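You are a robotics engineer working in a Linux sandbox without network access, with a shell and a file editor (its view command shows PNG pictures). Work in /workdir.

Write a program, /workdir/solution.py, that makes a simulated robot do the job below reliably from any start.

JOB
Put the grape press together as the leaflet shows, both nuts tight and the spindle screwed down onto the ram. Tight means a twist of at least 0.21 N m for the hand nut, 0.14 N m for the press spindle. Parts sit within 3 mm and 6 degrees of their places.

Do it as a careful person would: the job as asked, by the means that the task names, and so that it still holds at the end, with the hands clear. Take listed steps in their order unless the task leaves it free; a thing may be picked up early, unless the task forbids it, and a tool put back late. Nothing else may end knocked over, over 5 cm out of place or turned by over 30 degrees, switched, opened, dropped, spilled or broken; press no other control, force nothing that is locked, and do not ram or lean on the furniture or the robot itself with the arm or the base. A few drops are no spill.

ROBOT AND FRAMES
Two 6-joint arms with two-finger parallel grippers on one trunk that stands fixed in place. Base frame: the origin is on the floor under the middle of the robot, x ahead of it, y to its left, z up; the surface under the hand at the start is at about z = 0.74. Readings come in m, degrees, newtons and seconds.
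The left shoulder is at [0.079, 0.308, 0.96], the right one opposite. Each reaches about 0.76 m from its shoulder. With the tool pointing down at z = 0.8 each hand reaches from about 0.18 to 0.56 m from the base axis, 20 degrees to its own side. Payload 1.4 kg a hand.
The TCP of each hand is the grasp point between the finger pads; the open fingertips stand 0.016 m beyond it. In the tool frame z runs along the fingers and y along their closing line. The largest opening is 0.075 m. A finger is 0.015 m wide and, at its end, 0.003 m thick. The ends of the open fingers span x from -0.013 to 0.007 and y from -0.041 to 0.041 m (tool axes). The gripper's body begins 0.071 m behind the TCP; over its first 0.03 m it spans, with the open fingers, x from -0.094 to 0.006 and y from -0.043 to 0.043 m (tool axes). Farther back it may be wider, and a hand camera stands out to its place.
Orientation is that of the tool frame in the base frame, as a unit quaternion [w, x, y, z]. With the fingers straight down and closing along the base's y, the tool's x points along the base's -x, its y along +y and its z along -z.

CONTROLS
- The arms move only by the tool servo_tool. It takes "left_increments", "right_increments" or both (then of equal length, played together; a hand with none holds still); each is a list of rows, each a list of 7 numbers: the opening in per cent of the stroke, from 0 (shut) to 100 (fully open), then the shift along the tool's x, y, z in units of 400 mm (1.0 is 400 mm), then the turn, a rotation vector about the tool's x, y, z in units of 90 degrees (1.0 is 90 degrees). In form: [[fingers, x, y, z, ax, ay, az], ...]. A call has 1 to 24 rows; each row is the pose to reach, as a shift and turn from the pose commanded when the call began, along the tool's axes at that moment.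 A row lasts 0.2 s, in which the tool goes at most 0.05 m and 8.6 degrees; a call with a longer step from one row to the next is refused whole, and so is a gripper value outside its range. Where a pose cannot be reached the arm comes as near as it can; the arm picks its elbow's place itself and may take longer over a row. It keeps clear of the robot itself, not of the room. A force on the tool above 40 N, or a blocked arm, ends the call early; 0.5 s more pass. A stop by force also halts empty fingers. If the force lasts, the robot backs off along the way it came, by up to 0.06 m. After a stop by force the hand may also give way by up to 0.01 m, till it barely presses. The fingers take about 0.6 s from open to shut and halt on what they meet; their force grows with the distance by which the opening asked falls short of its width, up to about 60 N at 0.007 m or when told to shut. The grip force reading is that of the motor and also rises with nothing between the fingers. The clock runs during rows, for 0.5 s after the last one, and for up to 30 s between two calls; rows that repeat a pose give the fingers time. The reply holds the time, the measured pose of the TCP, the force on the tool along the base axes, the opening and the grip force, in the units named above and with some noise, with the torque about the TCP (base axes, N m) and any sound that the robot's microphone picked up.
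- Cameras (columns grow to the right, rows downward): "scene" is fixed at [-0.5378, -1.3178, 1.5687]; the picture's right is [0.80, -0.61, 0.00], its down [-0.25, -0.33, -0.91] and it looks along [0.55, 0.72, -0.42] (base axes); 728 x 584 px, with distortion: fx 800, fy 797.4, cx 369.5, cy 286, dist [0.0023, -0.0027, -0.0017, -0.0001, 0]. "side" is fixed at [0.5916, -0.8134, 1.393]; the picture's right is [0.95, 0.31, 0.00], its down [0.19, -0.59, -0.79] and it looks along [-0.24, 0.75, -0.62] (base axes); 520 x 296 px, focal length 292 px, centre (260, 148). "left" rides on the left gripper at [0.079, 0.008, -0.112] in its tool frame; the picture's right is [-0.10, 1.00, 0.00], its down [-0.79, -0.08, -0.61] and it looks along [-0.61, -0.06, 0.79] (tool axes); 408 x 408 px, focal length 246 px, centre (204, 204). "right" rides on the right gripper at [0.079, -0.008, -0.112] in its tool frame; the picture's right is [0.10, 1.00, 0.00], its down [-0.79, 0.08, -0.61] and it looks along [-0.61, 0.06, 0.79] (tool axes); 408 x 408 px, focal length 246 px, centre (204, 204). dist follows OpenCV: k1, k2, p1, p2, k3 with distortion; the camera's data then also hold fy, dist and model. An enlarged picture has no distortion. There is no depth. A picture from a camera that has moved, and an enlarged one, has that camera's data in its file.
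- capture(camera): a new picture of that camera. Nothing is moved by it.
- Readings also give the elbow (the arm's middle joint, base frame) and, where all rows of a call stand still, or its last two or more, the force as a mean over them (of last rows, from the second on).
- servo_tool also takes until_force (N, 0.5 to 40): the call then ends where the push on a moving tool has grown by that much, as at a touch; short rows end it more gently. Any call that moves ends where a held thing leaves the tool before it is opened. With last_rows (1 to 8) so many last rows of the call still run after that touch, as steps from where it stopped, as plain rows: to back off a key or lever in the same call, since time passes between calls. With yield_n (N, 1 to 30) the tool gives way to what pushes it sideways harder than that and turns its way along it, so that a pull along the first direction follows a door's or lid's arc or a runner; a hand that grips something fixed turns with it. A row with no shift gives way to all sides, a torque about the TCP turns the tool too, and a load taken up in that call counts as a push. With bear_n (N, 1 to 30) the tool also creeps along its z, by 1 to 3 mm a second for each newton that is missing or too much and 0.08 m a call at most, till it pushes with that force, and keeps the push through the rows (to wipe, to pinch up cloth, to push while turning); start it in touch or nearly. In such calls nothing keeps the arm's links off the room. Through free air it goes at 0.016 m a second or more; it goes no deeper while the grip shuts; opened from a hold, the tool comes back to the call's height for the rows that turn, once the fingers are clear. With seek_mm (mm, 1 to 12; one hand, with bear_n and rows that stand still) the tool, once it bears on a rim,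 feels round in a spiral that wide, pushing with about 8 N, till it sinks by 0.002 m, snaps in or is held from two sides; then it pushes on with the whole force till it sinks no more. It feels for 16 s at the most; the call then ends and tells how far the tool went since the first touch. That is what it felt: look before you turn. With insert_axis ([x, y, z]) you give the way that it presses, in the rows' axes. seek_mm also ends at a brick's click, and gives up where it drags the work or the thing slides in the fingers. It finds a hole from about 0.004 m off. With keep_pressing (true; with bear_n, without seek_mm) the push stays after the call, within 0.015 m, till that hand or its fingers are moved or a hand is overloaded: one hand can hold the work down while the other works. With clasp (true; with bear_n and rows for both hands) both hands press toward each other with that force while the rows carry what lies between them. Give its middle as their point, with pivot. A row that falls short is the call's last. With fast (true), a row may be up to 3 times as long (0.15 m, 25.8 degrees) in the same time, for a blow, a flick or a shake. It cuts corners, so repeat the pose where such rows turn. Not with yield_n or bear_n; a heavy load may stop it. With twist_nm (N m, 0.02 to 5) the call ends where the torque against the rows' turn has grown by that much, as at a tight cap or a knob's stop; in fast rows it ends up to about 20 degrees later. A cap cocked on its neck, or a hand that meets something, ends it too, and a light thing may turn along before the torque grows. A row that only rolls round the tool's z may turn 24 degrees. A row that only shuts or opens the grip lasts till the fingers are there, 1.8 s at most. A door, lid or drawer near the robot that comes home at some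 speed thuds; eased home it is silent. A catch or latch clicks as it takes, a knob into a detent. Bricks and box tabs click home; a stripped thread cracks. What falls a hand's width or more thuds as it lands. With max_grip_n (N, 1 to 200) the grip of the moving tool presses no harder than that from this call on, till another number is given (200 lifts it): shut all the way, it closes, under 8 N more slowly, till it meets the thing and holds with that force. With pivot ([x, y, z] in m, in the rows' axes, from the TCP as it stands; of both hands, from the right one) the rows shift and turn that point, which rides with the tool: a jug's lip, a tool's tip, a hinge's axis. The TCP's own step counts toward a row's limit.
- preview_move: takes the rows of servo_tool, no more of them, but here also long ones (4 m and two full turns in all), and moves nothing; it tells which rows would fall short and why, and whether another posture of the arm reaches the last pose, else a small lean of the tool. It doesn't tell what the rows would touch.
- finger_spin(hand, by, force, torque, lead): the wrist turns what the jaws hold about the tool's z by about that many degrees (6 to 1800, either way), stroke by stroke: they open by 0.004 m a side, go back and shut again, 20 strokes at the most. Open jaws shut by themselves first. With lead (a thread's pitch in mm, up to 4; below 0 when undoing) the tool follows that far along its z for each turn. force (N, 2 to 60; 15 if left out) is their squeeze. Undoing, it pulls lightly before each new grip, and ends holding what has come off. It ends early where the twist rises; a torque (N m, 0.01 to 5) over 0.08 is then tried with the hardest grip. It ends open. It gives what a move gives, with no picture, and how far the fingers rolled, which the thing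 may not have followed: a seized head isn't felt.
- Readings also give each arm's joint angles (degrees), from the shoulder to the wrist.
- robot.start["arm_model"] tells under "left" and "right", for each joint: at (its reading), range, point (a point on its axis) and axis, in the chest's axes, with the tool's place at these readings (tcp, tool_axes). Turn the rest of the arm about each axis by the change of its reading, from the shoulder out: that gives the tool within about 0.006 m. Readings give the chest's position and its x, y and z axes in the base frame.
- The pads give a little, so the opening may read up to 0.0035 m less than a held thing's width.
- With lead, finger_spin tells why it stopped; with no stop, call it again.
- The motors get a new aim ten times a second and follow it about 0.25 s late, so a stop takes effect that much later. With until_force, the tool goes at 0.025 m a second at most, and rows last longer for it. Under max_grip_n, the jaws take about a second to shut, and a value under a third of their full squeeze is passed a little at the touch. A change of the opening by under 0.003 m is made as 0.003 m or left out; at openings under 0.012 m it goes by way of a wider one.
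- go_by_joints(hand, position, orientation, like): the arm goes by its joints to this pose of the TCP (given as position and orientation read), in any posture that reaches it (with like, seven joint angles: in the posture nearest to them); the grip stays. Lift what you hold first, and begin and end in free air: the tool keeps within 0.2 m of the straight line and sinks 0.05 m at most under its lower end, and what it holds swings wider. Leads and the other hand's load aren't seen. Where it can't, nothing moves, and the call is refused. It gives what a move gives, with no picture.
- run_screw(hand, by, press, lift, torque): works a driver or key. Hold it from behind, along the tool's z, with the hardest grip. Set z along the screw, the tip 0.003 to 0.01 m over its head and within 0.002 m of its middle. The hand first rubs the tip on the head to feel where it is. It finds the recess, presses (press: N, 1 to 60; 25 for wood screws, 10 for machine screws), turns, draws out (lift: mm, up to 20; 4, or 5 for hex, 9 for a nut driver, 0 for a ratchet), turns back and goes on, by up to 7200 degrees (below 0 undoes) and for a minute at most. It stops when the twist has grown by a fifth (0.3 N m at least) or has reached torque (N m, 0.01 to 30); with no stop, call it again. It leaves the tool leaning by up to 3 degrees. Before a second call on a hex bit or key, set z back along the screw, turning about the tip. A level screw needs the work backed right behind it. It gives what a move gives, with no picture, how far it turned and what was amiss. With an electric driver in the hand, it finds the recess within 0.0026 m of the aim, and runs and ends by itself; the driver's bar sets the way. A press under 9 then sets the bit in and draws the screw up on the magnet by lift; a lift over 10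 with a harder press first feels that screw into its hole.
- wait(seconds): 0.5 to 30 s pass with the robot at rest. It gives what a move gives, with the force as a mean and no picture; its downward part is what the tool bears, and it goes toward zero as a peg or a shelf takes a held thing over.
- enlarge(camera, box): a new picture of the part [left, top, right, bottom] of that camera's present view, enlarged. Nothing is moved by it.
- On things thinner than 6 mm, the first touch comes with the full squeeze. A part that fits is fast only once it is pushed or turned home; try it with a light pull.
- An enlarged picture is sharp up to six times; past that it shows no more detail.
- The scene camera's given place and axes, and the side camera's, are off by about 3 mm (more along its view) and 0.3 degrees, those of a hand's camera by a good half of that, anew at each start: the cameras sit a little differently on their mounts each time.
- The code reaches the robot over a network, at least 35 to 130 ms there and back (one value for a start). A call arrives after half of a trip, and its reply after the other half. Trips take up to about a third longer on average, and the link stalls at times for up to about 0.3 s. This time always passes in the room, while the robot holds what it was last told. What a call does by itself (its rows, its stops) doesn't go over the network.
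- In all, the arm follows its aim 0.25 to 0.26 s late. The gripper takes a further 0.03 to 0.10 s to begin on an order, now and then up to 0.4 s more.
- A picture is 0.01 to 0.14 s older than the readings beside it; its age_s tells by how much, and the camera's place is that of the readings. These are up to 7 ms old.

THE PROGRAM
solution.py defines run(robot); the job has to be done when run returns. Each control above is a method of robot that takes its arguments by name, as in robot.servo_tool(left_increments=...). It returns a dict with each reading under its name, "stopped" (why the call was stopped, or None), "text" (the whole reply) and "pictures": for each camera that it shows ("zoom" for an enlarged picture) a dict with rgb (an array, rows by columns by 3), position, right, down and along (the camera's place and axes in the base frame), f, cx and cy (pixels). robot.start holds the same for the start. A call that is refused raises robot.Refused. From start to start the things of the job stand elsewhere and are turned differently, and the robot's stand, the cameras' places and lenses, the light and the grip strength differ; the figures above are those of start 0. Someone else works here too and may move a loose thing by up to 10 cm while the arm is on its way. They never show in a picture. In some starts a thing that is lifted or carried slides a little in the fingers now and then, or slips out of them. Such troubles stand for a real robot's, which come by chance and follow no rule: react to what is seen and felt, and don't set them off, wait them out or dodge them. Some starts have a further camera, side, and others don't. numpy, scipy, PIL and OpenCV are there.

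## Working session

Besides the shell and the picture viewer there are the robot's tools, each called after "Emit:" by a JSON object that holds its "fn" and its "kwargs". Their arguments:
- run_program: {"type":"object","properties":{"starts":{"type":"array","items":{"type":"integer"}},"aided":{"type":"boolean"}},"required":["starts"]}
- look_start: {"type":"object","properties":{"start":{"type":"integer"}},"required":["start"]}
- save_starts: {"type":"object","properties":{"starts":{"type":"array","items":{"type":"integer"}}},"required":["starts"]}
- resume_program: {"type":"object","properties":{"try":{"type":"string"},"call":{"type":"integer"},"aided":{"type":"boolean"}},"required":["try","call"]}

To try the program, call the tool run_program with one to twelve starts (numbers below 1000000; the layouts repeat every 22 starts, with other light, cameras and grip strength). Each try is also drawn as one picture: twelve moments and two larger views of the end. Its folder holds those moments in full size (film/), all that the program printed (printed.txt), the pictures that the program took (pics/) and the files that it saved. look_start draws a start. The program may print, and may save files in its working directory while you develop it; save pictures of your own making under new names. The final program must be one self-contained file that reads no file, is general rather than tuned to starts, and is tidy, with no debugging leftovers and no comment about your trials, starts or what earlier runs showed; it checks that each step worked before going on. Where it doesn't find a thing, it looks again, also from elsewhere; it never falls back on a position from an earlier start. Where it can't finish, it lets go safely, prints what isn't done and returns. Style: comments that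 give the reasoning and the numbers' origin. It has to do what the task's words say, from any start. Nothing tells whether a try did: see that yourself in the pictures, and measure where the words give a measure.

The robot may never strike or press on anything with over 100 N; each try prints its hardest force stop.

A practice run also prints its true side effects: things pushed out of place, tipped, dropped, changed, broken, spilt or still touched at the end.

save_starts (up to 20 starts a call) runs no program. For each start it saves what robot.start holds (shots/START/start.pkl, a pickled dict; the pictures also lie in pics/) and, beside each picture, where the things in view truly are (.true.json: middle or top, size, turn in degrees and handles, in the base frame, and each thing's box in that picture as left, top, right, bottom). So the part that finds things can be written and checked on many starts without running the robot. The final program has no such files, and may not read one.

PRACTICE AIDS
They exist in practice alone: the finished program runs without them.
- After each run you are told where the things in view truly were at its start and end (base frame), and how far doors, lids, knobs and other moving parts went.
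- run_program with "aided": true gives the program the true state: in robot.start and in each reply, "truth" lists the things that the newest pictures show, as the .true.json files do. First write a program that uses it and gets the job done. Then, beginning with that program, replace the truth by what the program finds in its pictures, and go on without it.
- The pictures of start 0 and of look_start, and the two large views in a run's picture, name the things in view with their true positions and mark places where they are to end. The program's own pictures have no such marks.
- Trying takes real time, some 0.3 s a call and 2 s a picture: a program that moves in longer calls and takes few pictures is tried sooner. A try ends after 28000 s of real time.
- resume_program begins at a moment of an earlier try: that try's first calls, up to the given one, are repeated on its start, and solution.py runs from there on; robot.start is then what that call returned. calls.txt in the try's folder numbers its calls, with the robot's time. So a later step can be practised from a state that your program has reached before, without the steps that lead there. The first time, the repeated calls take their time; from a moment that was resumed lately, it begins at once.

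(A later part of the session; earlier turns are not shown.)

```bash
cd /workdir && cat src/h_plan.py
```

```text
# ---------------------------------------------------------------------------
# Planning: which hand takes a part how, where it changes grip, and how the arm gets there
# ---------------------------------------------------------------------------
ROOM = 20 * MM          # kept on the way
STRAY = 40 * MM         # how far the soft arm may swing off its path at full speed; slower, it strays that much less
GAP = 12 * MM           # how much wider than a part the fingers open
REACH_IN = 32 * MM      # from this far back the fingers go in straight
REGRIP = 2.5            # the cost of setting a part down and taking it up again


class Surroundings:
    """All that an arm has to keep clear of, leaving out the things in `but`."""

    def __init__(self, world, hand, but=()):
        self.hand = hand
        self.solids = [world.trunk] + [(thing.shape, thing.pose) for thing in world.known(but) if not thing.held]
        other = next(h for h in world.hands if h is not hand)
        self.other = [balls[FINGERS:] for balls in other.arm.balls(other.q, other.arm.opening)]

    def balls(self, q, opening):
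        """The arm's balls; those of body and links, which were measured more coarsely, are made larger."""
        centres, radii = self.hand.arm.balls(q, opening)
        return centres, radii + np.where(np.arange(len(radii)) < FINGERS, 0, radii / 5)

    @staticmethod
    def distance(centres, radii, solids, most=1.5 * ROOM):
        """The least distance of each set of balls from the solids, up to `most`."""
        least = np.full(centres.shape[:-1], most)
        radii = np.broadcast_to(radii, least.shape)
        for shape, pose in solids:
            local = apply(inv(pose), centres)
            near = np.maximum(shape.bounds[0] - local, local - shape.bounds[1]).max(axis=-1) < radii + least
            least[near] = np.minimum(least[near], shape.distance(local[near]) - radii[near])
        return least.min(axis=-1)

    def clearance(self, q, opening, held=None, most=1.5 * ROOM):
        """How far the arm and what it holds are from everything else, for a stack of postures."""
        centres, radii = self.balls(q, opening)
        apart = (lengths(centres[:, FINGERS:, None] - self.other[0]) - self.other[1]).min(axis=-1) - radii[FINGERS:]
        if held:
            T = self.hand.arm.tool(q) @ held.local
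            centres = np.concatenate([centres, held.shape.skin @ T[:, :3, :3].swapaxes(1, 2) + T[:, None, :3, 3]], axis=1)
            radii = np.r_[radii, np.zeros(len(held.shape.skin))]
        return np.minimum.reduce([self.distance(centres, radii, self.solids, most), apart.min(axis=-1), self.hand.arm.folded(q),
                                  (centres[..., 2] - radii).min(axis=-1) - TABLE])

    def opening(self, tool, width):
        """The opening that gives the fingers the most room on their way in to a pose."""
        q = self.hand.arm.joints(np.array([tool @ shift(0, 0, -back) for back in np.linspace(0, REACH_IN, 5)]))
        openings = np.minimum(width + GAP * np.array([0.7, 1, 1.3, 1.6, 2]), STROKE)
        rooms = [self.distance(*(part[..., :FINGERS, :] if part.ndim > 1 else part[:FINGERS] for part in self.balls(q, opening)),
                               self.solids).min() - opening / 20 for opening in openings]
        return openings[np.argmax(rooms)]

    def exposure(self, points):
        """What it would cost to lose a part there: more from higher up, over other things, and toward the trunk."""
        crowd = sum(np.exp(-(lengths((points - apply(pose, shape.middle))[..., :2]) / (0.7 * shape.radius + 0.03)) ** 2)
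                    for shape, pose in self.solids[1:])
        return (points[..., 2] - TABLE) / 0.1 + crowd + 3 * ramp(points[..., 0], 0.24, 0.17)

    def detours(self, ends):
        """Postures round the way between two others: with the arm drawn back, and with the tool higher or aside."""
        arm, between = self.hand.arm, np.linspace(*ends, 5)
        raised = [q + np.array([0, -back, fold, back - fold - tip, 0, 0]) * DEG
                  for q in between[::2] for back in (6, 14, 28, 45) for fold in (-12, 5, 25) for tip in (0, 20)]
        tools = arm.tool(between)
        low, high = sorted(tools[[0, -1], 2, 3])
        asides = [0 * X] + [(0.12 if heading % 90 else 0.07) * radial(heading) for heading in range(0, 360, 45)]
        aside = arm.joints(np.array([shift(*way + Z * (height - T[2, 3])) @ T for T in tools for way in asides
                                     for height in (low + 0.015, (low + high) / 2 + 0.03, high + 0.015, high + 0.08)]))
        return np.vstack([self.hand.within_range(np.array(raised), 3 * DEG), aside[slack(aside - self.hand.offset) > 4 * DEG]])

    def path(self, goal, opening, held=None):
        """Postures to go through from the present one to the goal. Parts are carried low and over the bare table."""
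        arm, ends = self.hand.arm, np.array([self.hand.q, goal])
        nodes = np.vstack([ends, self.detours(ends)])
        tight, places = self.clearance(ends, opening, held), arm.tool(ends)[:, :3, 3]

        def clear(q, room):
            # Next to its ends the way may be as narrow as they are.
            away = lengths(arm.tool(q)[:, None, :3, 3] - places)
            return self.clearance(q, opening, held) > np.minimum(room, (tight - 1.5 * MM + 0.15 * away).min(axis=1))

        for room in (ROOM, ROOM / 2):
            free = nodes[clear(nodes, room)]
            apart = lengths((free[:, None] - free) * [1, 1, 1, 0.6, 0.5, 0.3])
            costs = apart + 0.2
            if held:
                middles = (arm.tool(free) @ held.local)[:, :3] @ np.r_[held.shape.middle, 1]
                legs = middles - middles[:, None]
                costs += 1.2 * lengths(legs) * sum(self.exposure(middles[:, None] + share * legs) for share in (0.125, 0.375, 0.625, 0.875))
            tried = set()
            while len(tried) < 800:
                total, before = shortest_path(costs, indices=0, return_predecessors=True)
                if total[1] == np.inf:
                    break
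                way = [1]
                while way[0]:
                    way.insert(0, before[way[0]])
                legs = [leg for leg in zip(way, way[1:]) if leg not in tried]
                if not legs:
                    return list(free[way[1:]])
                i, j = legs[0]
                tried.add((i, j))
                if not clear(np.linspace(free[i], free[j], 3 + int(norm(free[j] - free[i]) / (2.5 * DEG))), room).all():
                    costs[i, j] = costs[j, i] = np.inf
                    # Legs that begin and end near these two postures are likely to be blocked as well.
                    alike = np.outer(*np.exp(-(apart[[i, j]] / 0.35) ** 2))
                    costs += 0.8 * (alike + alike.T)
        raise Trouble(f"the {arm.side} arm finds no clear way")

    def paced(self, start, goal, opening, held):
        """Runs of postures a row apart, one run to a call: easing in and out, and slower where there is less room."""
        q = np.linspace(start, goal, 41)
        steps = row_lengths(self.hand.arm.tool(q))
        room = self.clearance((q[1:] + q[:-1]) / 2, opening, held, 2.5 * STRAY)
        along = np.cumsum(steps) - steps / 2
        # The pace changes by 0.12 of the full speed from row to row; it is down well before a narrow spot.
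        paces = np.r_[np.clip(room / (2.5 * STRAY), 0.18, 0.6 if held else 0.9), 0.15, 0.15]
        paces = np.sqrt(paces ** 2 + 0.24 * np.abs(along[:, None] - np.r_[along, 0, steps.sum()])).min(axis=1)
        times = np.r_[0, np.cumsum(steps / paces + 1e-6)]
        if times[-1] > MOST_ROWS - 3:
            middle = q[np.searchsorted(times, times[-1] / 2)]
            return self.paced(start, middle, opening, held) + self.paced(middle, goal, opening, held)
        shares = np.interp(np.linspace(0, times[-1], math.ceil(times[-1]) + 1)[1:], times, np.linspace(0, 1, 41))
        return [start + shares[:, None] * (goal - start)]


class Planner:
    def __init__(self, world):
        self.world = world

    def rate(self, hand, thing, place, grips, roughly=False, spare=1.0, planned=()):
        """The cost of each grip on the thing at a place, for each of its equal turns; inf where it won't do.

        `roughly` asks only whether the arm reaches; `spare` scales the margins asked for; `planned` are
        places to count as filled.
        """
        tools = place.pose @ thing.kind.turns @ np.array([grip.pose for grip in grips])[:, None]
        # The pads are to lie beside the part, not over and under it; only the large parts stand far enough off the table for more.
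        askew = np.abs(tools[..., 2, 1])
        costs = np.where(askew < (0.8 if thing.kind in (HALF, BAR) else 0.6), 4 * askew + [[grip.cost] for grip in grips], np.inf)
        fit = np.nonzero(costs < np.inf)
        # The empty hand comes and goes along its fingers, the part along the place's way.
        poses = [tools[fit] @ shift(0, 0, -back) for back in ((0,) if roughly else (0, 0.4 * REACH_IN, REACH_IN))]
        poses += [shift(*stop) @ tools[fit] for stop in place.way[:1 if roughly else None]]
        q = hand.arm.joints(np.stack(poses, axis=1))
        loose = slack(q - hand.offset).min(axis=1)
        # A stretched arm is softer, a nearly straight one bobs up and down, and a wrist bent far sideways follows less well.
        stretch = ramp(q[:, 0, 2], 75 * DEG, LOWEST[2]) + (q[:, 0, 4] / HIGHEST[4]) ** 2
        stretch += 2 * place.guided * ramp(q[..., 2].min(axis=1), 38 * DEG, 28 * DEG)
        own = np.where(loose > spare * 2.5 * DEG, stretch + 2 * ramp(loose, 14 * DEG, 2.5 * DEG) ** 2, np.inf)
        if not roughly:
            around = Surroundings(self.world, hand, [thing])
            around.solids += [(other.kind.shape, other.pose) for other in planned]
            widths = np.array([grip.width for grip in grips])[fit[0]]
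            for width in set(widths):
                some = (widths == width) & (own < np.inf)
                centres, radii = around.balls(q[some], width + GAP)
                room = np.minimum(around.distance(centres, radii, around.solids), hand.arm.folded(q[some])).min(axis=1, initial=1)
                # The open fingers also have to get past the part itself, which looks the same at every turn.
                itself = around.distance(centres[:, :3], radii, [(thing.shape, place.pose)]).min(axis=1, initial=1)
                # A lean that is a little off takes the camera and the body much farther off than the fingers.
                table = (centres[:, 0, :, 2] - radii - 6 * MM * (np.arange(len(radii)) >= FINGERS)).min(axis=1, initial=1) - TABLE
                own[some] += np.where(np.minimum.reduce([room, itself, table]) > (spare - 0.5) * 3 * MM,
                                      3 * ramp(room, 14 * MM, 0) ** 2 + 2 * ramp(itself, 4.5 * MM, 1.5 * MM)
                                      + 1.5 * ramp(table, 2.5 * MM, 0), np.inf)
            own += 6 * self.world.behind_trunk(hand, poses[2], apply(place.pose, thing.shape.middle))
            if place.owner:
                landmarks = apply(place.owner.root.pose, place.owner.root.shape.skin[:60])
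                own += 2 * ramp(self.world.cameras[hand].shows(shift(*place.way[-1]) @ tools[fit], landmarks), 0.15, 0)
        if place.guided and thing.kind is SPINDLE:
            # From above, its knob hides its tip.
            eyes = (inv(place.pose) @ tools[fit] @ self.world.cameras[hand].local)[:, :3, 3]
            own += 5 * ramp(unit(eyes)[:, 2], math.cos(29 * DEG), math.cos(17 * DEG))
        costs[fit] += own
        # What has failed here before is shunned: that hand a little, and that very grip more.
        failed = [grip for who, grip, spot in thing.setbacks if who is hand and norm(spot - place.pose[:3, 3]) < 0.06]
        return costs + [[len(failed) + 2.5 * failed.count(grip.square)] for grip in grips]

    def spare_places(self, thing):
        """Where the thing can be set down between grips: in its holder, or on the table amid the things' places."""
        kind, others = thing.kind, self.world.known([thing])
        places = [rack for rack in self.world.racks
                  if rack.kind is kind and rack.owner.known and self.world.sitter(rack) in (None, thing)]
        points = np.vstack(self.world.trodden + [apply(other.pose, other.shape.skin) for other in self.world.known() if not other.held])
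        table = cv2.convexHull(points[points[:, 2] < TABLE + 0.03, :2].astype(np.float32))
        cells = np.array([(x, y, 0) for x in np.arange(0.22, 0.66, 0.035) for y in np.arange(-0.45, 0.75, 0.035)
                          if cv2.pointPolygonTest(table, (float(x), float(y)), True) > 0.6 * kind.shape.radius])
        solids = [(other.shape, other.pose) for other in others]
        for rest, wobble in kind.layings:
            for pose in kind.lying(30, [rest]):
                room = Surroundings.distance(apply(pose, kind.shape.skin[:60]) + cells[:, None], 0, solids)
                places += [Socket(None, kind, shift(*cell) @ pose, wobble=wobble) for cell in cells[room > ROOM]]
        if thing.held and not thing.home.owner and Surroundings.distance(apply(thing.home.pose, kind.shape.skin), 0, solids) > 0:
            places.append(thing.home)
        return places

    def haven(self, thing, shunned=()):
        """The nearest spare place, away from the `shunned` things, where the hand can set down what it holds; else its home."""
        def cost(place):
            near = sum(ramp(norm((place.pose[:3, 3] - other.middle)[:2]) - other.shape.radius, 0.16, 0.08) for other in shunned)
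            return norm(gap(thing.pose, place.pose)[:3]) + place.wobble + near / 2

        places = sorted(self.spare_places(thing), key=cost)
        return next((place for place in places if self.rate(thing.parent, thing, place, [thing.grip], spare=0.4).min() < np.inf),
                    thing.home)

    def takes(self, thing, spare):
        """For each hand and grip: the cost of taking the thing where it is, and the Grip to go in with."""
        place, grips, found = thing.place, thing.kind.grips, []
        for hand in self.world.hands:
            found += zip(self.rate(hand, thing, place, grips, spare=spare).min(axis=1), grips)
        if min(cost for cost, _ in found) > 4:
            for k, (hand, grip) in enumerate(itertools.product(self.world.hands, grips)):
                costs = self.rate(hand, thing, place, grip.makeshifts, spare=0.6 * spare).min(axis=1) + 1
                if costs.min() < found[k][0]:
                    found[k] = costs.min(), grip.makeshifts[costs.argmin()]
        # A part that lies on top of it would be lifted along and fall.
        lifted = apply(thing.pose, thing.shape.skin) + np.array([5, 12, 22])[:, None, None] * MM * Z
        pinned = Surroundings.distance(lifted, 0, [(other.shape, other.pose) for other in self.world.loose([thing])]).min() < -1 * MM
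        return [(cost + 10 * pinned, grip) for cost, grip in found]

    def easiest(self, thing):
        """The cost, the hand and the Grip of the best way to take a thing."""
        holds = zip(self.takes(thing, 1), itertools.product(self.world.hands, thing.kind.grips))
        return min(((cost, hand, grip) for (cost, grip), (hand, _) in holds), key=lambda take: take[0])

    def blocker(self, thing):
        """A loose part that makes this one so hard to take that it is better moved first, or None."""
        best, least = None, min(self.easiest(thing)[0], 25)
        for other in self.world.loose([thing]) if least > 2 * REGRIP else ():
            if norm(other.middle - thing.middle) < 0.12 + other.shape.radius + thing.shape.radius:
                other.found = False
                cost = self.easiest(thing)[0] + REGRIP
                other.found = True
                if cost < least and (cost := cost + self.easiest(other)[0] / 2) < least:
                    best, least = other, cost
        return best

    def route(self, thing, goal, spare=1.0):
        """The first leg of the best way to the goal: the hand, its Grip, the place to go to, and the whole cost."""
        kind, hands = thing.kind, self.world.hands
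        holds = list(itertools.product(hands, kind.grips))
        if thing.held:
            first = [(np.inf, None)] * len(holds) + [(0, thing.grip)]
            holds.append((thing.parent, thing.grip))
        else:
            first = self.takes(thing, spare)

        def row(place, roughly):
            costs = [self.rate(hand, thing, place, kind.grips, roughly, spare).min(axis=1) for hand in hands]
            if thing.held:
                # A part that is in the hand already is worth narrower margins.
                costs.append(self.rate(thing.parent, thing, place, [holds[-1][1]], roughly, 0.4 * spare).min(axis=1))
            detour = sum(norm((place.pose - end.pose)[:2, 3]) for end in (thing, goal)) - norm((thing.pose - goal.pose)[:2, 3])
            return np.concatenate(costs) + (place is not goal) * (REGRIP + place.wobble + 1.5 * detour) / 2

        taking = np.array([cost for cost, _ in first])
        places, costs = [goal], row(goal, False)[None]
        if (taking + costs[0]).min() > taking.min() + costs[0].min() + REGRIP or np.isinf(taking + costs[0]).all():
            places += self.spare_places(thing)
            costs = np.array([costs[0]] + [row(place, True) for place in places[1:]])
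        # Places are checked for room only once the best way leads through them.
        checked = np.arange(len(places)) == 0
        # Once a part has fallen over, the way is planned afresh.
        last = checked | [place.wobble == TOPPLES for place in places]
        while True:
            onward, steps = np.where(last, 0, np.inf), []
            for _ in range(3):
                totals = costs + onward[:, None]
                by_hold = totals.min(axis=0)
                steps.append((totals.argmin(axis=0), (costs + by_hold).argmin(axis=1)))
                onward = np.where(last, 0, (costs + by_hold).min(axis=1))
            hold, total = (taking + by_hold).argmin(), (taking + by_hold).min()
            if total == np.inf:
                raise Trouble(f"no hand gets the {kind.name} to its place")
            way = [steps[-1][0][hold]]
            for next_place, next_hold in steps[-2::-1]:
                way.append(way[-1] if last[way[-1]] else next_place[next_hold[way[-1]]])
            if checked[way].all():
                return holds[hold][0], first[hold][1], places[way[0]], total
            for k in way:
                if not checked[k]:
                    costs[k], checked[k] = row(places[k], False), True
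            # The longer the search, the more an unchecked place has to promise.
            costs[~checked] += 0.01

    def strokes(self, thing, thread):
        """The hand, the Grip and the turns to go through, clockwise, that screw a knob down in few and easy strokes."""
        kind, options = thing.kind, []
        wide = [Grip(grip.pose, min(grip.width + GAP, STROKE - GAP), grip.cost) for grip in kind.grips
                if grip.width > 0.03 and grip.pose[2, 2] < -0.3]
        ends = [Socket(None, kind, kind.stance(pose), [(0, 0, 0)]) for pose in (thing.pose, thread.pose)]
        for hand in self.world.hands:
            costs = np.maximum(*[self.rate(hand, thing, place, wide) for place in ends])
            for (grip, row), first, count in itertools.product(zip(wide, costs), range(len(kind.turns)), range(3, 14)):
                run = first - np.arange(count)
                options.append((row[run].mean() + 12 / (count - 1), hand, grip, run * math.tau / len(kind.turns)))
        cost, *best = min(options, key=lambda option: option[0])
        if cost == np.inf:
            raise Trouble(f"no hand can turn the {kind.name}")
        return best
```

```bash
cd /workdir && cat src/i_work.py
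```

```text
# ---------------------------------------------------------------------------
# What a hand can do
# ---------------------------------------------------------------------------
FULL_GRIP = 200         # as max_grip_n, no limit
WRIST_FRICTION = 0.08   # N m; the most that the twist reads while a knob turns freely
CREEP = 3.6 * MM        # a step in tight spots
# How the tool has to stand for a spot to be in the middle of the picture's free part: the spot's distance
# from the shoulder, the tool's distance, its height and its lean. The tallest thing's top is at 1.0 m.
VANTAGE = np.array([[0.15, 0.18, 1.0, -8], [0.2, 0.2, 1.0, -3], [0.37, 0.29, 1.02, 10], [0.555, 0.38, 1.05, 22],
                    [0.67, 0.47, 1.05, 25]])
PARKED = 62, 0.2, 1.03, 10
TUG = 25 * MM           # how far the pan's rod is drawn at a time


def dragged(pose, rod, drawn):
    """The pan's pose once a rod has been drawn aside. A plate of this size swings about a point half as far beyond its middle."""
    lever = (rod - pose[:3, 3]) * (X + Y) * 1.5
    return shift(*drawn) @ turn(np.cross(lever, drawn) / (lever @ lever), rod) @ pose


class Worker:
    def __init__(self, world, planner, hand):
        self.world, self.planner, self.hand, self.arm = world, planner, hand, hand.arm
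        self.parked = False
        self.gripped = 0        # the opening with which the part in the hand was taken

    @property
    def held(self):
        return next((thing for thing in self.world.known() if thing.parent is self.hand), None)

    # --- moving

    def joints(self, poses):
        """What the joints read when the tool truly is at these poses."""
        q = self.arm.joints(np.array(poses)) - self.hand.offset
        if slack(q).min() < -SPARE_RANGE:
            raise Trouble(f"the {self.arm.side} arm doesn't reach")
        self.parked = False
        return q

    def slide(self, T, step=10 * MM):
        """Takes the tool straight to a pose, by `step` a row. It strays by a few mm."""
        way = gap(self.hand.pose, T)
        count = math.ceil(max(norm(way[:3]), 0.15 * norm(way[3:]), 1e-6) / step)
        self.arm.follow(self.joints([nudged(self.hand.pose, way * (k + 1) / count) for k in range(count)]))

    def creep(self, T, way):
        """Takes the tool from `way` off a pose to that pose, in steps that each correct the last.

        Returns how far it is left behind. The arm is soft, so if something is in the way the tool just
        lags, pushing with about a newton for every 3 mm; what is then learnt of its friction is void.
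        """
        learnt, lag = (self.arm.band.copy(), self.arm.band_doubt.copy()), 0
        for share in np.linspace(1, 0, math.ceil(norm(way) / CREEP) + 1)[1:]:
            self.arm.step(self.joints(shift(*way * share) @ T))
            lag = gap(T, self.hand.pose)[:3] @ unit(way)
            if lag > share * norm(way) + 1.6 * CREEP:
                break
        self.arm.band, self.arm.band_doubt = learnt
        return lag

    def settle(self, T, within, tip=(0, 0, 0)):
        self.arm.settle(self.joints(T), within, tip)

    def travel(self, q):
        around, load = Surroundings(self.world, self.hand), (max(self.arm.opening, self.arm.width), self.held)
        self.parked = False
        try:
            way = around.path(q, *load)
        except Trouble:
            if around.clearance(self.hand.q[None], *load)[0] < ROOM / 2:
                # Hemmed in, the hand can only go up; the next try starts from there.
                self.slide(shift(0, 0, 30 * MM) @ self.hand.pose, 5 * MM)
            raise
        for via in way:
            for run in around.paced(self.hand.q, via, *load):
                self.arm.follow(run - self.hand.offset)

    def roomy(self, T, thing=None):
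        """The nearest pose over T, straight up or up toward the shoulder, with room to come and go and the thing in sight."""
        inward = unit((self.arm.base - T[:3, 3]) * (X + Y))
        around, best = Surroundings(self.world, self.hand), []
        for way in (Z, Z + 0.5 * inward, Z + 1.5 * inward):
            rises = np.arange(0, 0.12, 0.008) / norm(way)
            poses = np.array([shift(*way * rise) @ T for rise in rises])
            q = self.arm.joints(poses)
            room = around.clearance(q, max(self.arm.opening, self.arm.width), self.held)
            reached = slack(q - self.hand.offset) > min(2 * DEG, slack(q[0] - self.hand.offset) - DEG)
            passable = np.minimum.accumulate(reached & (room > min(room[0], 5 * MM) - 1.5 * MM))
            merit = np.minimum(room, ROOM) - 0.05 * rises * norm(way) ** 2
            merit += [ROOM * (not thing or self.world.in_sight(self.hand, pose, thing)) for pose in poses]
            best += zip(merit[passable], poses[passable])
        return max(best, key=lambda entry: entry[0])[1]

    def rise(self):
        T = self.roomy(self.hand.pose)
        if norm(gap(self.hand.pose, T)) > 4 * MM and slack(self.arm.q) > -SPARE_RANGE:
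            self.slide(T)

    def retreat(self):
        """Gets the hand out of wherever a step has failed, and checks that it still holds its part."""
        self.arm.relax()
        if self.held:
            self.arm.fingers(0)
            if self.arm.opening < self.gripped / 2:
                self.world.lose(self.held)
                self.arm.carry(0)
        elif self.arm.width == 0:
            self.arm.fingers(self.arm.opening + GAP)
        if not self.held and Surroundings(self.world, self.hand).clearance(self.hand.q[None], self.arm.opening)[0] < ROOM / 2:
            with contextlib.suppress(Trouble):
                self.slide(self.hand.pose @ shift(0, 0, -REACH_IN), 7 * MM)
        self.rise()

    def posture(self, heading, distance, height, lean):
        yaw = self.arm.sign * heading * DEG
        place = self.arm.base[:2] + distance * radial(yaw / DEG)[:2]
        return self.hand.within_range(self.arm.joints(placed(*place, height, yaw) @ turn(Y * (180 - lean) * DEG)), DEG)

    def park(self):
        if not self.parked:
            self.rise()
            self.travel(self.posture(*PARKED))
            self.parked = True

    # --- looking

    def scout(self, spot):
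        """Looks at a spot on the table for the things that are missing."""
        x, y, _ = spot - self.arm.base
        heading = np.clip(self.arm.sign * math.atan2(y, x) / DEG, -65, 125)
        if not self.held:
            self.arm.width = 10 * MM
        self.rise()
        self.travel(self.posture(heading, *(np.interp(math.hypot(x, y), VANTAGE[:, 0], row) for row in VANTAGE.T[1:])))
        self.world.look(self.hand)
        self.world.search(self.hand)

    def overlook(self, thing):
        """The posture that looks down on a thing most steeply, and its lean; None if there is none."""
        x, y, _ = thing.middle - self.arm.base
        around, camera = Surroundings(self.world, self.hand), self.world.cameras[self.hand].local
        for lean, distance in itertools.product(range(-5, 41, 5), (0.26, 0.3, 0.34)):
            T = turn(Z * math.atan2(y, x)) @ turn(Y * (180 - lean) * DEG)
            # High in the picture, the line of sight is steepest.
            q = self.arm.joints(shift(*thing.middle - apply(T @ camera, unit((0, -0.45, 1)) * distance)) @ T)
            if slack(q - self.hand.offset) > 4 * DEG and around.clearance(q[None], self.arm.opening)[0] > ROOM:
                return q, lean
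        return None

    def glance(self, thing, place=None, margin=0.012):
        """Measures a thing closely, and with it what it is to be put on. True if the thing was seen."""
        points = apply(thing.pose, thing.shape.skin)
        base = [other for other in self.world.known([thing]) if place and place.owner and other.root is place.owner.root]
        if place and place.guided:
            points = np.vstack([points, points - Z * 0.02])
        return thing in self.world.look(self.hand, base + [thing], np.vstack([points + margin, points - margin]))

    def study(self, thing, place=None):
        """A glance that has to show where the thing is."""
        world = self.world
        seen = self.glance(thing, place)
        for swing in (12, 35):
            if not seen and thing.held:
                # It may have slid, or swung about the line between the pads.
                world.belief.loosen(thing, along_own(thing.pose, spread((4, 1, 4), (3, swing, 3)), self.hand.pose))
                seen = self.glance(thing, place, 0.025)
        if not seen:
            if thing.known and not thing.held:
                world.lose(thing)
            raise Trouble(f"the {thing.kind.name} isn't seen where it should be")
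        # Its place may be out of the picture, as long as other things there tell where it is.
        if place and place.owner and not (place.owner.known and world.doubt(thing, place.owner) < 4 * MM):
            raise Trouble(f"the {place.owner.kind.name} isn't seen where it should be")

    # --- taking and putting

    def best_turn(self, thing, place, grip):
        costs = self.planner.rate(self.hand, thing, place, [grip], spare=0.15)[0]
        if costs.min() == np.inf:
            raise Trouble(f"no room for the hand at the {thing.kind.name}")
        return thing.kind.turns[costs.argmin()]

    def reach_for(self, thing, grip, spin):
        """Brings the open fingers round a thing. `spin` is the one of its equal turns to take it by."""
        def target(back):
            return thing.place.pose @ spin @ grip.pose @ shift(0, 0, -back)

        planned, known = target(0), self.world.known()
        self.arm.width = Surroundings(self.world, self.hand).opening(planned, grip.width)
        self.travel(self.arm.joints(self.roomy(target(REACH_IN), thing)))
        self.study(thing)
        if len(self.world.known()) < len(known) or norm(gap(planned, target(0)) * [1, 1, 1, 0.1, 0.1, 0.1]) > 20 * MM:
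            raise Trouble("something has been moved")
        if Surroundings(self.world, self.hand, [thing]).clearance(self.arm.joints(target(0)[None]), self.arm.width) < -2 * MM:
            raise Trouble(f"no room for the hand at the {thing.kind.name}")
        self.slide(target(REACH_IN))
        self.settle(target(REACH_IN), 1.5 * MM)
        # Where the thing is hidden from here, the things that hide it tell where it is.
        (self.study if self.world.in_sight(self.hand, self.hand.pose, thing) else self.glance)(thing)
        self.settle(target(REACH_IN), 2 * MM)
        self.slide(target(0), 5 * MM)
        self.settle(target(0), (1.2 if grip.bite > 7 else 0.8) * MM)

    def grasp(self, thing, grip):
        self.reach_for(thing, grip, self.best_turn(thing, thing.place, grip))
        self.arm.fingers(0, max_grip_n=FULL_GRIP)
        if abs(self.arm.opening - grip.square.width + 1.5 * MM) > 5 * MM:
            self.let_go(grip.width)
            if not thing.socket:
                self.world.lose(thing)
            raise Trouble(f"the fingers didn't shut on the {thing.kind.name} as they should")
        self.world.grasp(self.hand, thing, grip.square)
        self.gripped = self.arm.opening

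    def pick(self, thing, grip):
        place = thing.place
        self.grasp(thing, grip)
        start, last = self.hand.pose, 0 * Z
        for stop in place.way[::-1] if place.owner and not place.guided else place.way[:1]:
            if norm(stop - last) < 15 * MM:
                self.creep(shift(*stop) @ start, last - stop)
            else:
                self.slide(shift(*stop) @ start, 8 * MM)
            last = stop
        self.rise()
        self.glance(thing)

    def let_go(self, width, touching=True):
        """Opens the fingers and draws them back."""
        self.arm.carry(0)
        if touching:
            self.arm.relax()
        self.arm.fingers(width + GAP)
        self.slide(self.hand.pose @ shift(0, 0, -REACH_IN), 7 * MM)

    def put(self, thing, place, upset=lambda: False, bias=0 * Z):
        """Takes what the hand holds to a place, or `bias` off it, and leaves it there unless the pictures show the press `upset`."""
        spin = self.best_turn(thing, place, thing.grip)

        def target(stop):
            return shift(*stop) @ place.pose @ spin @ thing.grip.pose

        def error(stop):
            off = gap(self.hand.pose @ inv(thing.grip.pose), shift(*stop) @ place.pose @ spin)
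            return max(norm(off[:2]), abs(off[2]) / 2, thing.shape.radius * abs(off[5]), 0.04 * norm(off[3:]))

        def line_up(stop, within):
            for _ in range(4):
                self.study(thing, place)
                if upset():
                    raise Trouble("a part has been pushed out of its place")
                if (seen := error(stop)) < within:
                    break
                self.settle(target(stop), 0.8 * within, thing.local[:3, 3])
                # Over a short way the readings are as good as another look.
                if seen < 2.6 * within and error(stop) < 1.4 * within:
                    break

        def go_in(aside):
            stops, last = list(zip(place.way + aside, place.stops[:, 2])), None
            if place.near(thing):
                stops, last = stops[-1:], gap(target(0 * Z), self.hand.pose)[:3]
            for stop, within in stops:
                if last is None or norm(last - stop) > 15 * MM:
                    self.slide(target(stop), 8 * MM)
                    self.settle(target(stop), within, thing.local[:3, 3])
                elif self.creep(target(stop), last - stop) > CREEP:
                    return False
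                line_up(stop, within)
                last = stop
            # Whatever a part could catch on is over 10 mm high, but for the spindle's hole, which is 8 mm deep.
            return place.hovers or self.lower(target(aside), last - aside, (4 if thing.kind is SPINDLE else 6) * MM)

        if not place.near(thing):
            self.travel(self.arm.joints(self.roomy(target(place.way[0]))))
        self.study(thing, place)
        # What the pictures say may be off, most of all along the line of sight, so later tries aim a little aside.
        sight = unit(gap(self.world.cameras[self.hand].pose, place.pose)[:3] * (X + Y))
        asides = np.array([(0, 0), (0, 0), (1.5, 0), (-1.5, 0), (0, 1.2), (0, -1.2), (3, 0), (-3, 0)]) * MM
        for aside in asides @ [sight, np.cross(Z, sight)] if place.guided else [bias] * 3:
            if go_in(aside):
                break
            self.slide(shift(0, 0, 8 * MM) @ self.hand.pose, 4 * MM)
        else:
            self.slide(target(place.way[0]), 8 * MM)
            raise Trouble(f"the {thing.kind.name} doesn't go down into its place")
        width = thing.grip.width
        self.world.release(thing, place)
        self.let_go(width, not place.hovers)
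        if place.wobble == TOPPLES:
            self.world.lose(thing)
        else:
            self.study(thing, place)
            self.world.bed(thing, place)
        self.rise()

    def abandon(self):
        """Lowers what the hand holds onto whatever is under it, and lets go."""
        thing, width = self.held, self.held.grip.width
        height = max(apply(thing.pose, thing.shape.skin)[:, 2].min() - TABLE, 0) + CREEP
        with contextlib.suppress(Trouble):
            self.creep(shift(0, 0, -height) @ self.hand.pose, Z * height)
        self.world.lose(thing)
        self.let_go(width)

    def lower(self, T, way, short):
        """Lowers a part from `way` over its seat until it stands on it. False if it is held up over `short` above."""
        height = norm(way)
        if height > 25 * MM:
            if self.creep(shift(*way - Z * 3 * CREEP) @ T, Z * 3 * CREEP) > 1.3 * CREEP:
                return False
            # From here on the rod leads it.
            for height in np.linspace(height - 3 * CREEP, 5 * MM, 2 + int(height / 0.05))[1:]:
                self.slide(shift(*unit(way) * height) @ T, 6 * MM)
                if gap(T, self.hand.pose)[2] > height + 10 * MM:
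                    return False
        # Pushed farther than this, the soft wrist would slide the part aside.
        beyond = 1 * MM
        return self.creep(shift(0, 0, -beyond) @ T, unit(way) * (height + beyond)) < beyond + short

    def tug(self, pan, grip, way):
        """Draws the pan a little that way by one of its rods."""
        self.reach_for(pan, grip, UPRIGHT)
        self.clutch(pan, FULL_GRIP)
        start, drawn, force = self.hand.pose, 0 * Z, 3
        # The pan slides at some 10 N. The joints are commanded as far ahead as that force bends them, so that
        # it acts along the table and a little upward, and doesn't press the pan down.
        while norm(drawn) < TUG and force < 22:
            q = self.joints(shift(*drawn + way * CREEP) @ start)
            bend = (way + 0.2 * Z) * force @ self.arm.jacobian(q)[:3] / STIFFNESS
            self.arm.send(self.arm.rows_through([self.arm.lead([q])[-1] + bend]))
            before, drawn = drawn, gap(start, self.hand.pose)[:3] * (X + Y)
            force += 2 * ((drawn - before) @ way < CREEP / 2)
        pan.local = dragged(pan.local, start[:3, 3], drawn)
        self.world.belief.loosen(pan, pan.play(5, 4))
        self.let_go(grip.width)
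        self.study(pan)
        self.rise()

    def clutch(self, thing, force):
        """Shuts the fingers on a thing that stays where it is."""
        self.arm.fingers(0, max_grip_n=force)
        if abs(self.arm.opening - thing.kind.grips[0].width) > 4 * MM:
            raise Trouble(f"the fingers didn't shut on the {thing.kind.name} as they should")

    # --- screwing

    def screw(self, thing, thread, grip, angles):
        """Turns a knob down its thread in strokes through `angles`, until it is tight."""
        def poses(angles):
            top, left = thing.place.pose, max(0, thread.miss(thing)[2])
            sunk = np.clip(thread.pitch * (angles[0] - angles) / math.tau, 0, left)
            axis = placed(*thread.pose[:2, 3], top[2, 3], yaw_of(top))
            return [axis @ placed(0, 0, -down, angle) @ grip.pose for down, angle in zip(sunk, angles)]

        def stiff(path):
            # The pads' friction is about 1, so they slip at half as much again as the twist that is asked for.
            self.clutch(thing, max(6, 1.5 * thread.torque / thing.kind.grips[0].width))
            return self.arm.follow(self.joints(path[1:]), twist_nm=0.3) or self.arm.torque[2] > 1.5 * WRIST_FRICTION

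        def tight(path):
            # A grip of several times that doesn't creep, so at rest the reading tells the twist, to within the wrist's friction.
            self.clutch(thing, 6.7 * thread.torque / thing.kind.grips[0].width)
            for T in path[1:]:
                self.arm.follow(self.joints([T]))
                if self.arm.torque[2] > 1.6 * thread.torque + WRIST_FRICTION:
                    return True
            return False

        self.reach_for(thing, grip, turn(Z * angles[0]))
        turns = max(0, thread.miss(thing)[2]) / thread.pitch
        down = False
        for stroke in range(int(1.5 * turns * math.tau / (angles[0] - angles[-1])) + 6):
            run = angles[0] - np.arange(0, 40, 2.5) * DEG if down else angles
            path = poses(run)
            thread.tight, down = (tight(path), False) if down else (False, stiff(path))
            reached = np.argmin([norm(gap(T, self.hand.pose)[3:]) for T in path])
            thing.local = thing.local @ placed(0, 0, gap(path[0], path[reached])[2], run[reached] - run[0])
            self.world.belief.loosen(thing, spread((0.1, 0.1, 0.3 * thread.pitch / MM), (0.1, 0.1, 20)))
            thread.start.local = shift(0, 0, thread.miss(thing)[2]) @ thread.local
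            if thread.tight:
                break
            self.arm.relax()
            self.arm.fingers(grip.width + GAP)
            self.arm.follow(self.joints(poses(run[reached::-1])))
            if stroke % 3 == 2 and self.glance(thing, thread):
                down |= thread.miss(thing)[2] < 0.2 * MM
            self.settle(poses(angles)[0], (1.2 if down else 2.5) * MM)
        self.let_go(grip.width)
        self.glance(thing, thread)
        self.rise()
        thread.tight = thread.tight and thread.miss(thing)[2] < 3 * MM
        if not thread.tight:
            raise Trouble(f"the {thing.kind.name} doesn't get tight on its seat")
```

```bash
cd /workdir && cat src/j_job.py
```

```text
# ---------------------------------------------------------------------------
# The job
# ---------------------------------------------------------------------------
BAR_SEAT = FLOOR + TUBE_LENGTH
NUT_SEAT = BAR_SEAT + BAR_HEIGHT
RAM_TOP = FLOOR + DISH_FLOOR + RAM_HEIGHT
NUT_START, SPINDLE_START = 155, 139     # how far they slide down before their threads catch
GRACE = 1.8 * MM                        # for parts that were put right: later pictures show them less closely
TRIES = 14


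class Stuck(Exception):
    """The job can't be finished."""


class EyePair(Socket):
    """A staple's place follows the two eyes as they truly stand, if not quite: should it push them, it is toward their place."""

    def __init__(self, pan, halves, side):
        super().__init__(pan, STAPLE, shift(0, side * EYE_Y * MM, (FLOOR + EYE_TOP - LEG) * MM), over(LEG), True)
        self.halves = halves

    @property
    def pose(self):
        if any(half.parent is not self.owner for half in self.halves):
            return super().pose
        both = np.array([(EYE_X, y, EYE_TOP - LEG) for y in (-EYE_Y, EYE_Y)]) * MM
        eyes = np.vstack([apply(inv(self.owner.pose) @ half.pose, both) for half in self.halves])
        first, second = sorted(eyes[np.argsort(lengths(eyes - self.local[:3, 3]))[:2]].tolist())
        (x, y, _), (dx, dy, _) = 0.35 * np.add(first, second) + 0.3 * self.local[:3, 3], np.subtract(second, first)
        return self.owner.pose @ placed(x, y, self.local[2, 3], math.atan2(dy, dx))


class Thread(Socket):
    """Where a knob is when it is tight. `start` is the place that it is screwed down from."""

    def __init__(self, owner, kind, x, tight, caught, top, pitch, torque):
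        super().__init__(owner, kind, shift(x * MM, 0, tight * MM), guided=True)
        self.start = Socket(owner, kind, shift(x * MM, 0, caught * MM), over(top - caught), True)
        self.pitch, self.torque, self.tight = pitch * MM, torque, False


def leaflet_steps(world):
    """The places in the press, in the leaflet's order. Those of one step may be filled in any order."""
    pan, bar, sides = world.one(PAN), world.one(BAR), (-1, 1)

    def on_pan(kind, x, z, stops, guided=False, yaw=0):
        return Socket(pan, kind, placed(x * MM, 0, z * MM, yaw), stops, guided)

    # A half has 2 to 3 mm of room between the dish (17 mm high) and the pan's ring (11.6 mm). It comes
    # down a little to the outside, clear of the dish and the other half, and moves in over the ring.
    sideways = (12, 95, 4), (12, 27, 2), (12, 14.5, 2), (0, 14.5, 1), (0, HOVER, 0.9)
    return [[on_pan(DISH, 0, FLOOR, [(0, 25, 4), (0, 11, 2.5), (0, HOVER, 0.8)])],
            [on_pan(HALF, 0, FLOOR, sideways, yaw=yaw) for yaw in (0, math.pi)],
            [EyePair(pan, world.all(HALF), side) for side in sides],
            [on_pan(RAM, 0, FLOOR + DISH_FLOOR, [(0, 92, 2.5), (0, 26, 2), (0, 16, 1.3), (0, HOVER, 0.9)])],
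            [on_pan(TUBE, side * ROD_X, FLOOR, over(ROD_TOP - FLOOR), True) for side in sides],
            [on_pan(BAR, 0, BAR_SEAT, over(ROD_TOP - BAR_SEAT), True)],
            [Thread(pan, NUT, side * ROD_X, NUT_SEAT, NUT_START, ROD_TOP, 1.25, 0.21) for side in sides],
            [Thread(bar, SPINDLE, 0, RAM_TOP - BAR_SEAT, SPINDLE_START - BAR_SEAT, BAR_HEIGHT, 3, 0.14)]]


# Where to look for things: headings outward from each shoulder (degrees) and distances. The second round fills the gaps.
LOOKOUTS = ([(-25, 0.25), (-60, 0.33), (-45, 0.55), (-8, 0.55), (30, 0.5), (25, 0.28)],
            [(70, 0.25), (110, 0.25), (68, 0.52), (12, 0.67), (10, 0.4), (-28, 0.67), (-30, 0.4), (-62, 0.5), (-45, 0.15), (0, 0.15)])


class Job:
    def __init__(self, robot):
        self.world = World(robot)
        self.planner = Planner(self.world)
        self.workers = {hand: Worker(self.world, self.planner, hand) for hand in self.world.hands}
        self.steps = leaflet_steps(self.world)
        self.puts = collections.Counter()       # for each place: how often a part was left there,
        self.attempts = collections.Counter()   # how often one was taken there,
        self.searches = collections.Counter()   # and how often none was found for it
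        self.pan_spots = []
        self.steps_done = self.pushes = 0

    def worker(self, hand):
        """The hand's Worker, once the other arm is out of its way."""
        for other in self.workers.values():
            if other.hand is not hand:
                other.park()
        return self.workers[hand]

    def survey(self, kinds):
        """Looks at one spot after another until all things of these kinds are found. Leads come first."""
        world, visited = self.world, []
        wanted = [thing for kind in kinds for thing in world.all(kind)]
        spots = [(hand, hand.arm.base + distance * radial(hand.arm.sign * heading))
                 for lookouts in LOOKOUTS for hand in world.hands for heading, distance in lookouts]
        if world.leads:
            spots.sort(key=lambda entry: min(norm((entry[1] - lead)[:2]) for lead in world.leads))
        while spots and not all(thing.known for thing in wanted):
            while world.leads:
                lead = world.leads.pop()
                if len(visited) < 40 and all(norm((lead - spot)[:2]) > 0.07 for spot in visited):
                    spots.insert(0, (min(world.hands, key=lambda hand: norm(lead - hand.arm.base)), lead))
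            hand, spot = spots.pop(0)
            world.lenient = len(visited) >= 2 * len(LOOKOUTS[0]) + 4
            world.thorough |= len(visited) >= 2 * len(LOOKOUTS[0])
            visited.append(spot)
            try:
                self.worker(hand).scout(spot)
            except Trouble:
                # There are other spots to look from.
                self.workers[hand].retreat()
        if all(thing.known for thing in world.things):
            world.leads.clear()

    def aside(self, goal):
        """How far the part that sits in a place is from it, sideways."""
        thing = self.world.sitter(goal)
        return norm((adjoint(shift(*-thing.shape.middle * (X + Y))) @ goal.miss(thing))[:2])

    def seated(self, goal, grace=0):
        """Whether a part sits in the place, with a margin to the 3 mm allowed that narrows with each try."""
        thing = self.world.sitter(goal)
        if not thing:
            return False
        miss = goal.miss(thing)
        # A part that has gone down a rod or hole can only seem to be off; beside it, it would be off by far more.
        allowed = (2 + 0.5 * max(self.puts[goal] - 1, 0) + goal.guided * (2 if thing.kind is STAPLE else 6)) * MM + grace
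        return (max(self.aside(goal), abs(miss[5]) * thing.shape.radius * (not goal.guided)) < allowed
                and miss[2] < 5 * MM and norm(miss[3:5]) < (5 + 3 * goal.guided) * DEG)

    def best_route(self, things, goal):
        """The part that is easiest to bring to the goal, with the hand, Grip and place of its first leg; or None."""
        for spare in (1, 0.5):
            routes = []
            for thing in things:
                with contextlib.suppress(Trouble):
                    routes.append((thing, *self.planner.route(thing, goal, spare)))
            if routes:
                return min(routes, key=lambda route: route[-1])[:-1]
        return None

    def move_aside(self, thing, wanted):
        """Takes a loose part out of the way of one that is wanted."""
        _, hand, grip = self.planner.easiest(thing)
        worker = self.worker(hand)
        # Should it end up on the same spot, moving it again costs more.
        thing.setbacks.append((hand, grip.square, thing.pose[:3, 3]))
        worker.pick(thing, grip)
        worker.put(thing, self.planner.haven(thing, [wanted, self.world.one(PAN)]))

    def fill(self, goal):
        """Brings a part to its place in the press."""
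        if goal not in self.world.sockets:
            self.world.sockets.append(goal)
        for _ in range(TRIES):
            if self.seated(goal):
                return
            sitter = self.world.sitter(goal)
            loose = [thing for thing in self.world.all(goal.kind) if thing.known and thing.root is not goal.owner.root]
            things = [sitter] if sitter else [thing for thing in loose if thing.held] or loose
            if any(thing.held and thing not in things for thing in self.world.things):
                self.clear_hands()
            route = self.best_route(things, goal)
            thing = route[0] if route else next(iter(things), None)
            if thing and not thing.held and (blocker := self.planner.blocker(thing)):
                self.move_aside(blocker, thing)
                continue
            self.searches[goal] += not things
            if self.searches[goal] > 2:
                raise Stuck(f"the {goal.kind.name} isn't found")
            if not route:
                # It is set down, or looked at afresh: it may not lie as it seemed to.
                if thing and thing.held:
                    self.clear_hands()
                elif thing:
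                    self.world.lose(thing)
                raise Trouble(f"no {goal.kind.name} can be brought to its place")
            _, hand, grip, place = route
            worker = self.worker(hand)
            # It counts as a setback until it has worked.
            thing.setbacks.append((hand, grip.square, (place if thing.held else thing).pose[:3, 3]))
            if not thing.held and place is goal and goal.near(thing):
                worker.grasp(thing, grip)
            if thing.held:
                self.attempts[place] += 1
                if self.attempts[goal] > 9:
                    raise Stuck(f"the {goal.kind.name} doesn't stay in its place")
                worker.put(thing, place, self.upset)
                self.puts[place] += 1
            else:
                worker.pick(thing, grip)
            thing.setbacks.pop()
        raise Trouble(f"the {goal.kind.name} doesn't stay in its place")

    def best_tug(self):
        """The hand, Grip and way of the tug that eases the hard places in the press the most; None if none is worth it."""
        world, pan, stands = self.world, self.world.one(PAN), self.world.one(PAN).local
        places = [goal.start for step in self.steps for goal in step]

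        def hardness(k):
            # Within easy reach no place costs over 3. Round parts let the tool lean for reach, and get by with more.
            kind = places[k].kind
            cost = min(self.planner.rate(hand, world.one(kind), places[k], kind.grips, planned=places[:k]).min() for hand in world.hands)
            return np.clip(cost - (6 if kind.round else 3.5), 0, 10)

        hard, best = [k for k in range(len(places)) if hardness(k)], None
        least = sum(map(hardness, hard))
        if least < (0.1 if self.pan_spots else 1.5):
            return None
        others = [world.trunk] + [(thing.shape, thing.pose) for thing in world.known([pan])]
        for side in (-1, 1):
            grips = [grip for grip in PAN.grips if grip.pose[0, 3] * side > 0]
            costs = np.array([self.planner.rate(hand, pan, pan.place, grips)[:, 0] for hand in world.hands])
            hand, grip = np.unravel_index(costs.argmin(), costs.shape)
            # The pan is pulled, since pushed it would swing to either side; and aslant, since it turns more easily than it slides.
            for heading in (-70, -35, 35, 70) if costs.min() < np.inf else ():
                way = stands[:3, :3] @ radial(heading) * side
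                pan.local = dragged(stands, apply(stands, X * side * ROD_X * MM), way * TUG)
                left = sum(map(hardness, hard)) + abs(heading) / 1000
                if left < least and Surroundings.distance(apply(pan.local, pan.shape.skin), 0, others) > 3 * MM:
                    least, best = left, (world.hands[hand], grips[grip], way)
                pan.local = stands
        return best

    def place_pan(self):
        """Draws the pan a little aside if a place in the press is too far from the arms or too close to the trunk."""
        pan = self.world.one(PAN)
        # After two tugs at the most, the pan is within 45 mm and 20 degrees of where it stood.
        while len(self.pan_spots) < 2 and all(norm(pan.pose[:3, 3] - spot) < 18 * MM for spot in self.pan_spots):
            tug = self.best_tug()
            if not tug:
                break
            self.pan_spots.append(pan.pose[:3, 3])
            self.worker(tug[0]).tug(pan, *tug[1:])

    def centre_basket(self, allowed):
        """Looks into the basket, as one part may have pushed another aside. If so, a half is shifted to mend that; then True."""
        world, (seat,), dish = self.world, self.steps[0], self.world.one(DISH)
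        views = [(*view, hand) for hand, worker in self.workers.items() if (view := worker.overlook(dish))]
        if not views or self.pushes == 5:
            return False
        q, _, hand = min(views, key=lambda view: view[1])
        worker = self.worker(hand)
        worker.travel(q)
        for thing in world.known():
            if thing.parent is seat.owner:
                world.belief.loosen(thing, thing.play(1.5, 0.7))
        # The dish has 2.3 mm of play in the basket, so a push of the half next to it leaves it 1.3 mm off at the most.
        push_dish = worker.glance(dish, seat, 0.025) and self.aside(seat) > max(allowed, 2.2 * MM)
        goal, bias = max(self.steps[1], key=self.aside), 0 * Z
        if self.aside(goal) < allowed:
            if not push_dish:
                return False
            away = unit(gap(seat.pose, dish.pose)[:3] * (X + Y))
            goal, bias = max(self.steps[1], key=lambda goal: goal.pose[:3, 0] @ away), -1 * MM * away
        self.pushes += 1
        route = self.best_route([world.sitter(goal)], goal)
        if route and route[-1] is goal:
            half, hand, grip, _ = route
            worker = self.worker(hand)
            worker.grasp(half, grip)
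            worker.put(half, goal, bias=bias)
        return True

    def done(self, goal, grace=0):
        return goal.tight if isinstance(goal, Thread) else self.seated(goal, grace)

    def upset(self):
        """Whether a part of the step before has been pushed off its place, while nothing is on top of it yet."""
        before, step = ([[]] + self.steps)[self.steps_done:][:2]
        return not (any(self.world.sitter(goal.start) for goal in step) or all(self.done(goal, GRACE) for goal in before))

    def complete(self, goal):
        if not any(worker.held for worker in self.workers.values()):
            # Whatever has got lost could be in the arms' way.
            strays, self.world.strays = self.world.strays, []
            self.survey([goal.kind, *strays])
            if goal.kind is DISH:
                self.place_pan()
        self.fill(goal.start)
        if isinstance(goal, Thread):
            thing = self.world.sitter(goal.start)
            hand, grip, angles = self.planner.strokes(thing, goal)
            self.worker(hand).screw(thing, goal, grip, angles)

    def advance(self):
        """Sees to one place. Of two, the farther comes first, so that no part is in the arm's way."""
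        self.survey([PAN])
        if not self.world.one(PAN).known:
            raise Trouble("the pan isn't found")
        self.steps_done -= self.upset()
        waiting = [goal for goal in self.steps[self.steps_done] if not self.done(goal)]
        if waiting:
            self.complete(max(waiting, key=lambda goal: apply(goal.pose, goal.kind.shape.middle)[0]))
        # The staples may still push the basket by a mm or so as they go in.
        elif self.steps_done not in (1, 2) or not self.centre_basket((1.8 if self.steps_done == 1 else 2.3) * MM):
            self.steps_done += 1

    def persist(self, action, *arguments, tries=TRIES):
        """Tries an action until it works. Returns what went wrong last if it never does."""
        reason = None
        for _ in range(tries):
            try:
                for worker in self.workers.values():
                    if reason and not worker.parked:
                        worker.retreat()
                return action(*arguments)
            # A picture may also leave a fit without a solution.
            except (Trouble, self.world.robot.Refused, ArithmeticError, ValueError, cv2.error) as trouble:
                reason = str(trouble)
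        return reason

    def clear_hands(self):
        """Sets down what a hand still holds, and parks both arms."""
        for hand, worker in self.workers.items():
            if worker.held:
                self.worker(hand).put(worker.held, self.planner.haven(worker.held))
        for worker in self.workers.values():
            worker.park()

    def assemble(self):
        """Returns why it had to stop, or None."""
        self.persist(self.clear_hands)
        self.persist(self.survey, KINDS, tries=3)
        # Twelve places and eight steps, and as much again for parts that have to be put back.
        for _ in range(40):
            try:
                reason = self.persist(self.advance)
            except Stuck as stuck:
                reason = str(stuck)
            if reason or self.steps_done == len(self.steps):
                return reason
        return "the parts don't stay in their places"


def run(robot):
    job = Job(robot)
    reason = job.assemble() or "it has left its place since it was put in"
    if job.persist(job.clear_hands, tries=3):
        for worker in job.workers.values():
            if worker.held:
                job.persist(worker.abandon, tries=1)
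        job.persist(job.clear_hands, tries=3)
    undone = [goal.kind.name for step in job.steps for goal in step if not job.done(goal, GRACE)]
    if undone:
        print(f"Not done: {', '.join(undone)}; {reason}.")
    else:
        print("The press is put together, with the nuts and the spindle tight.")
```

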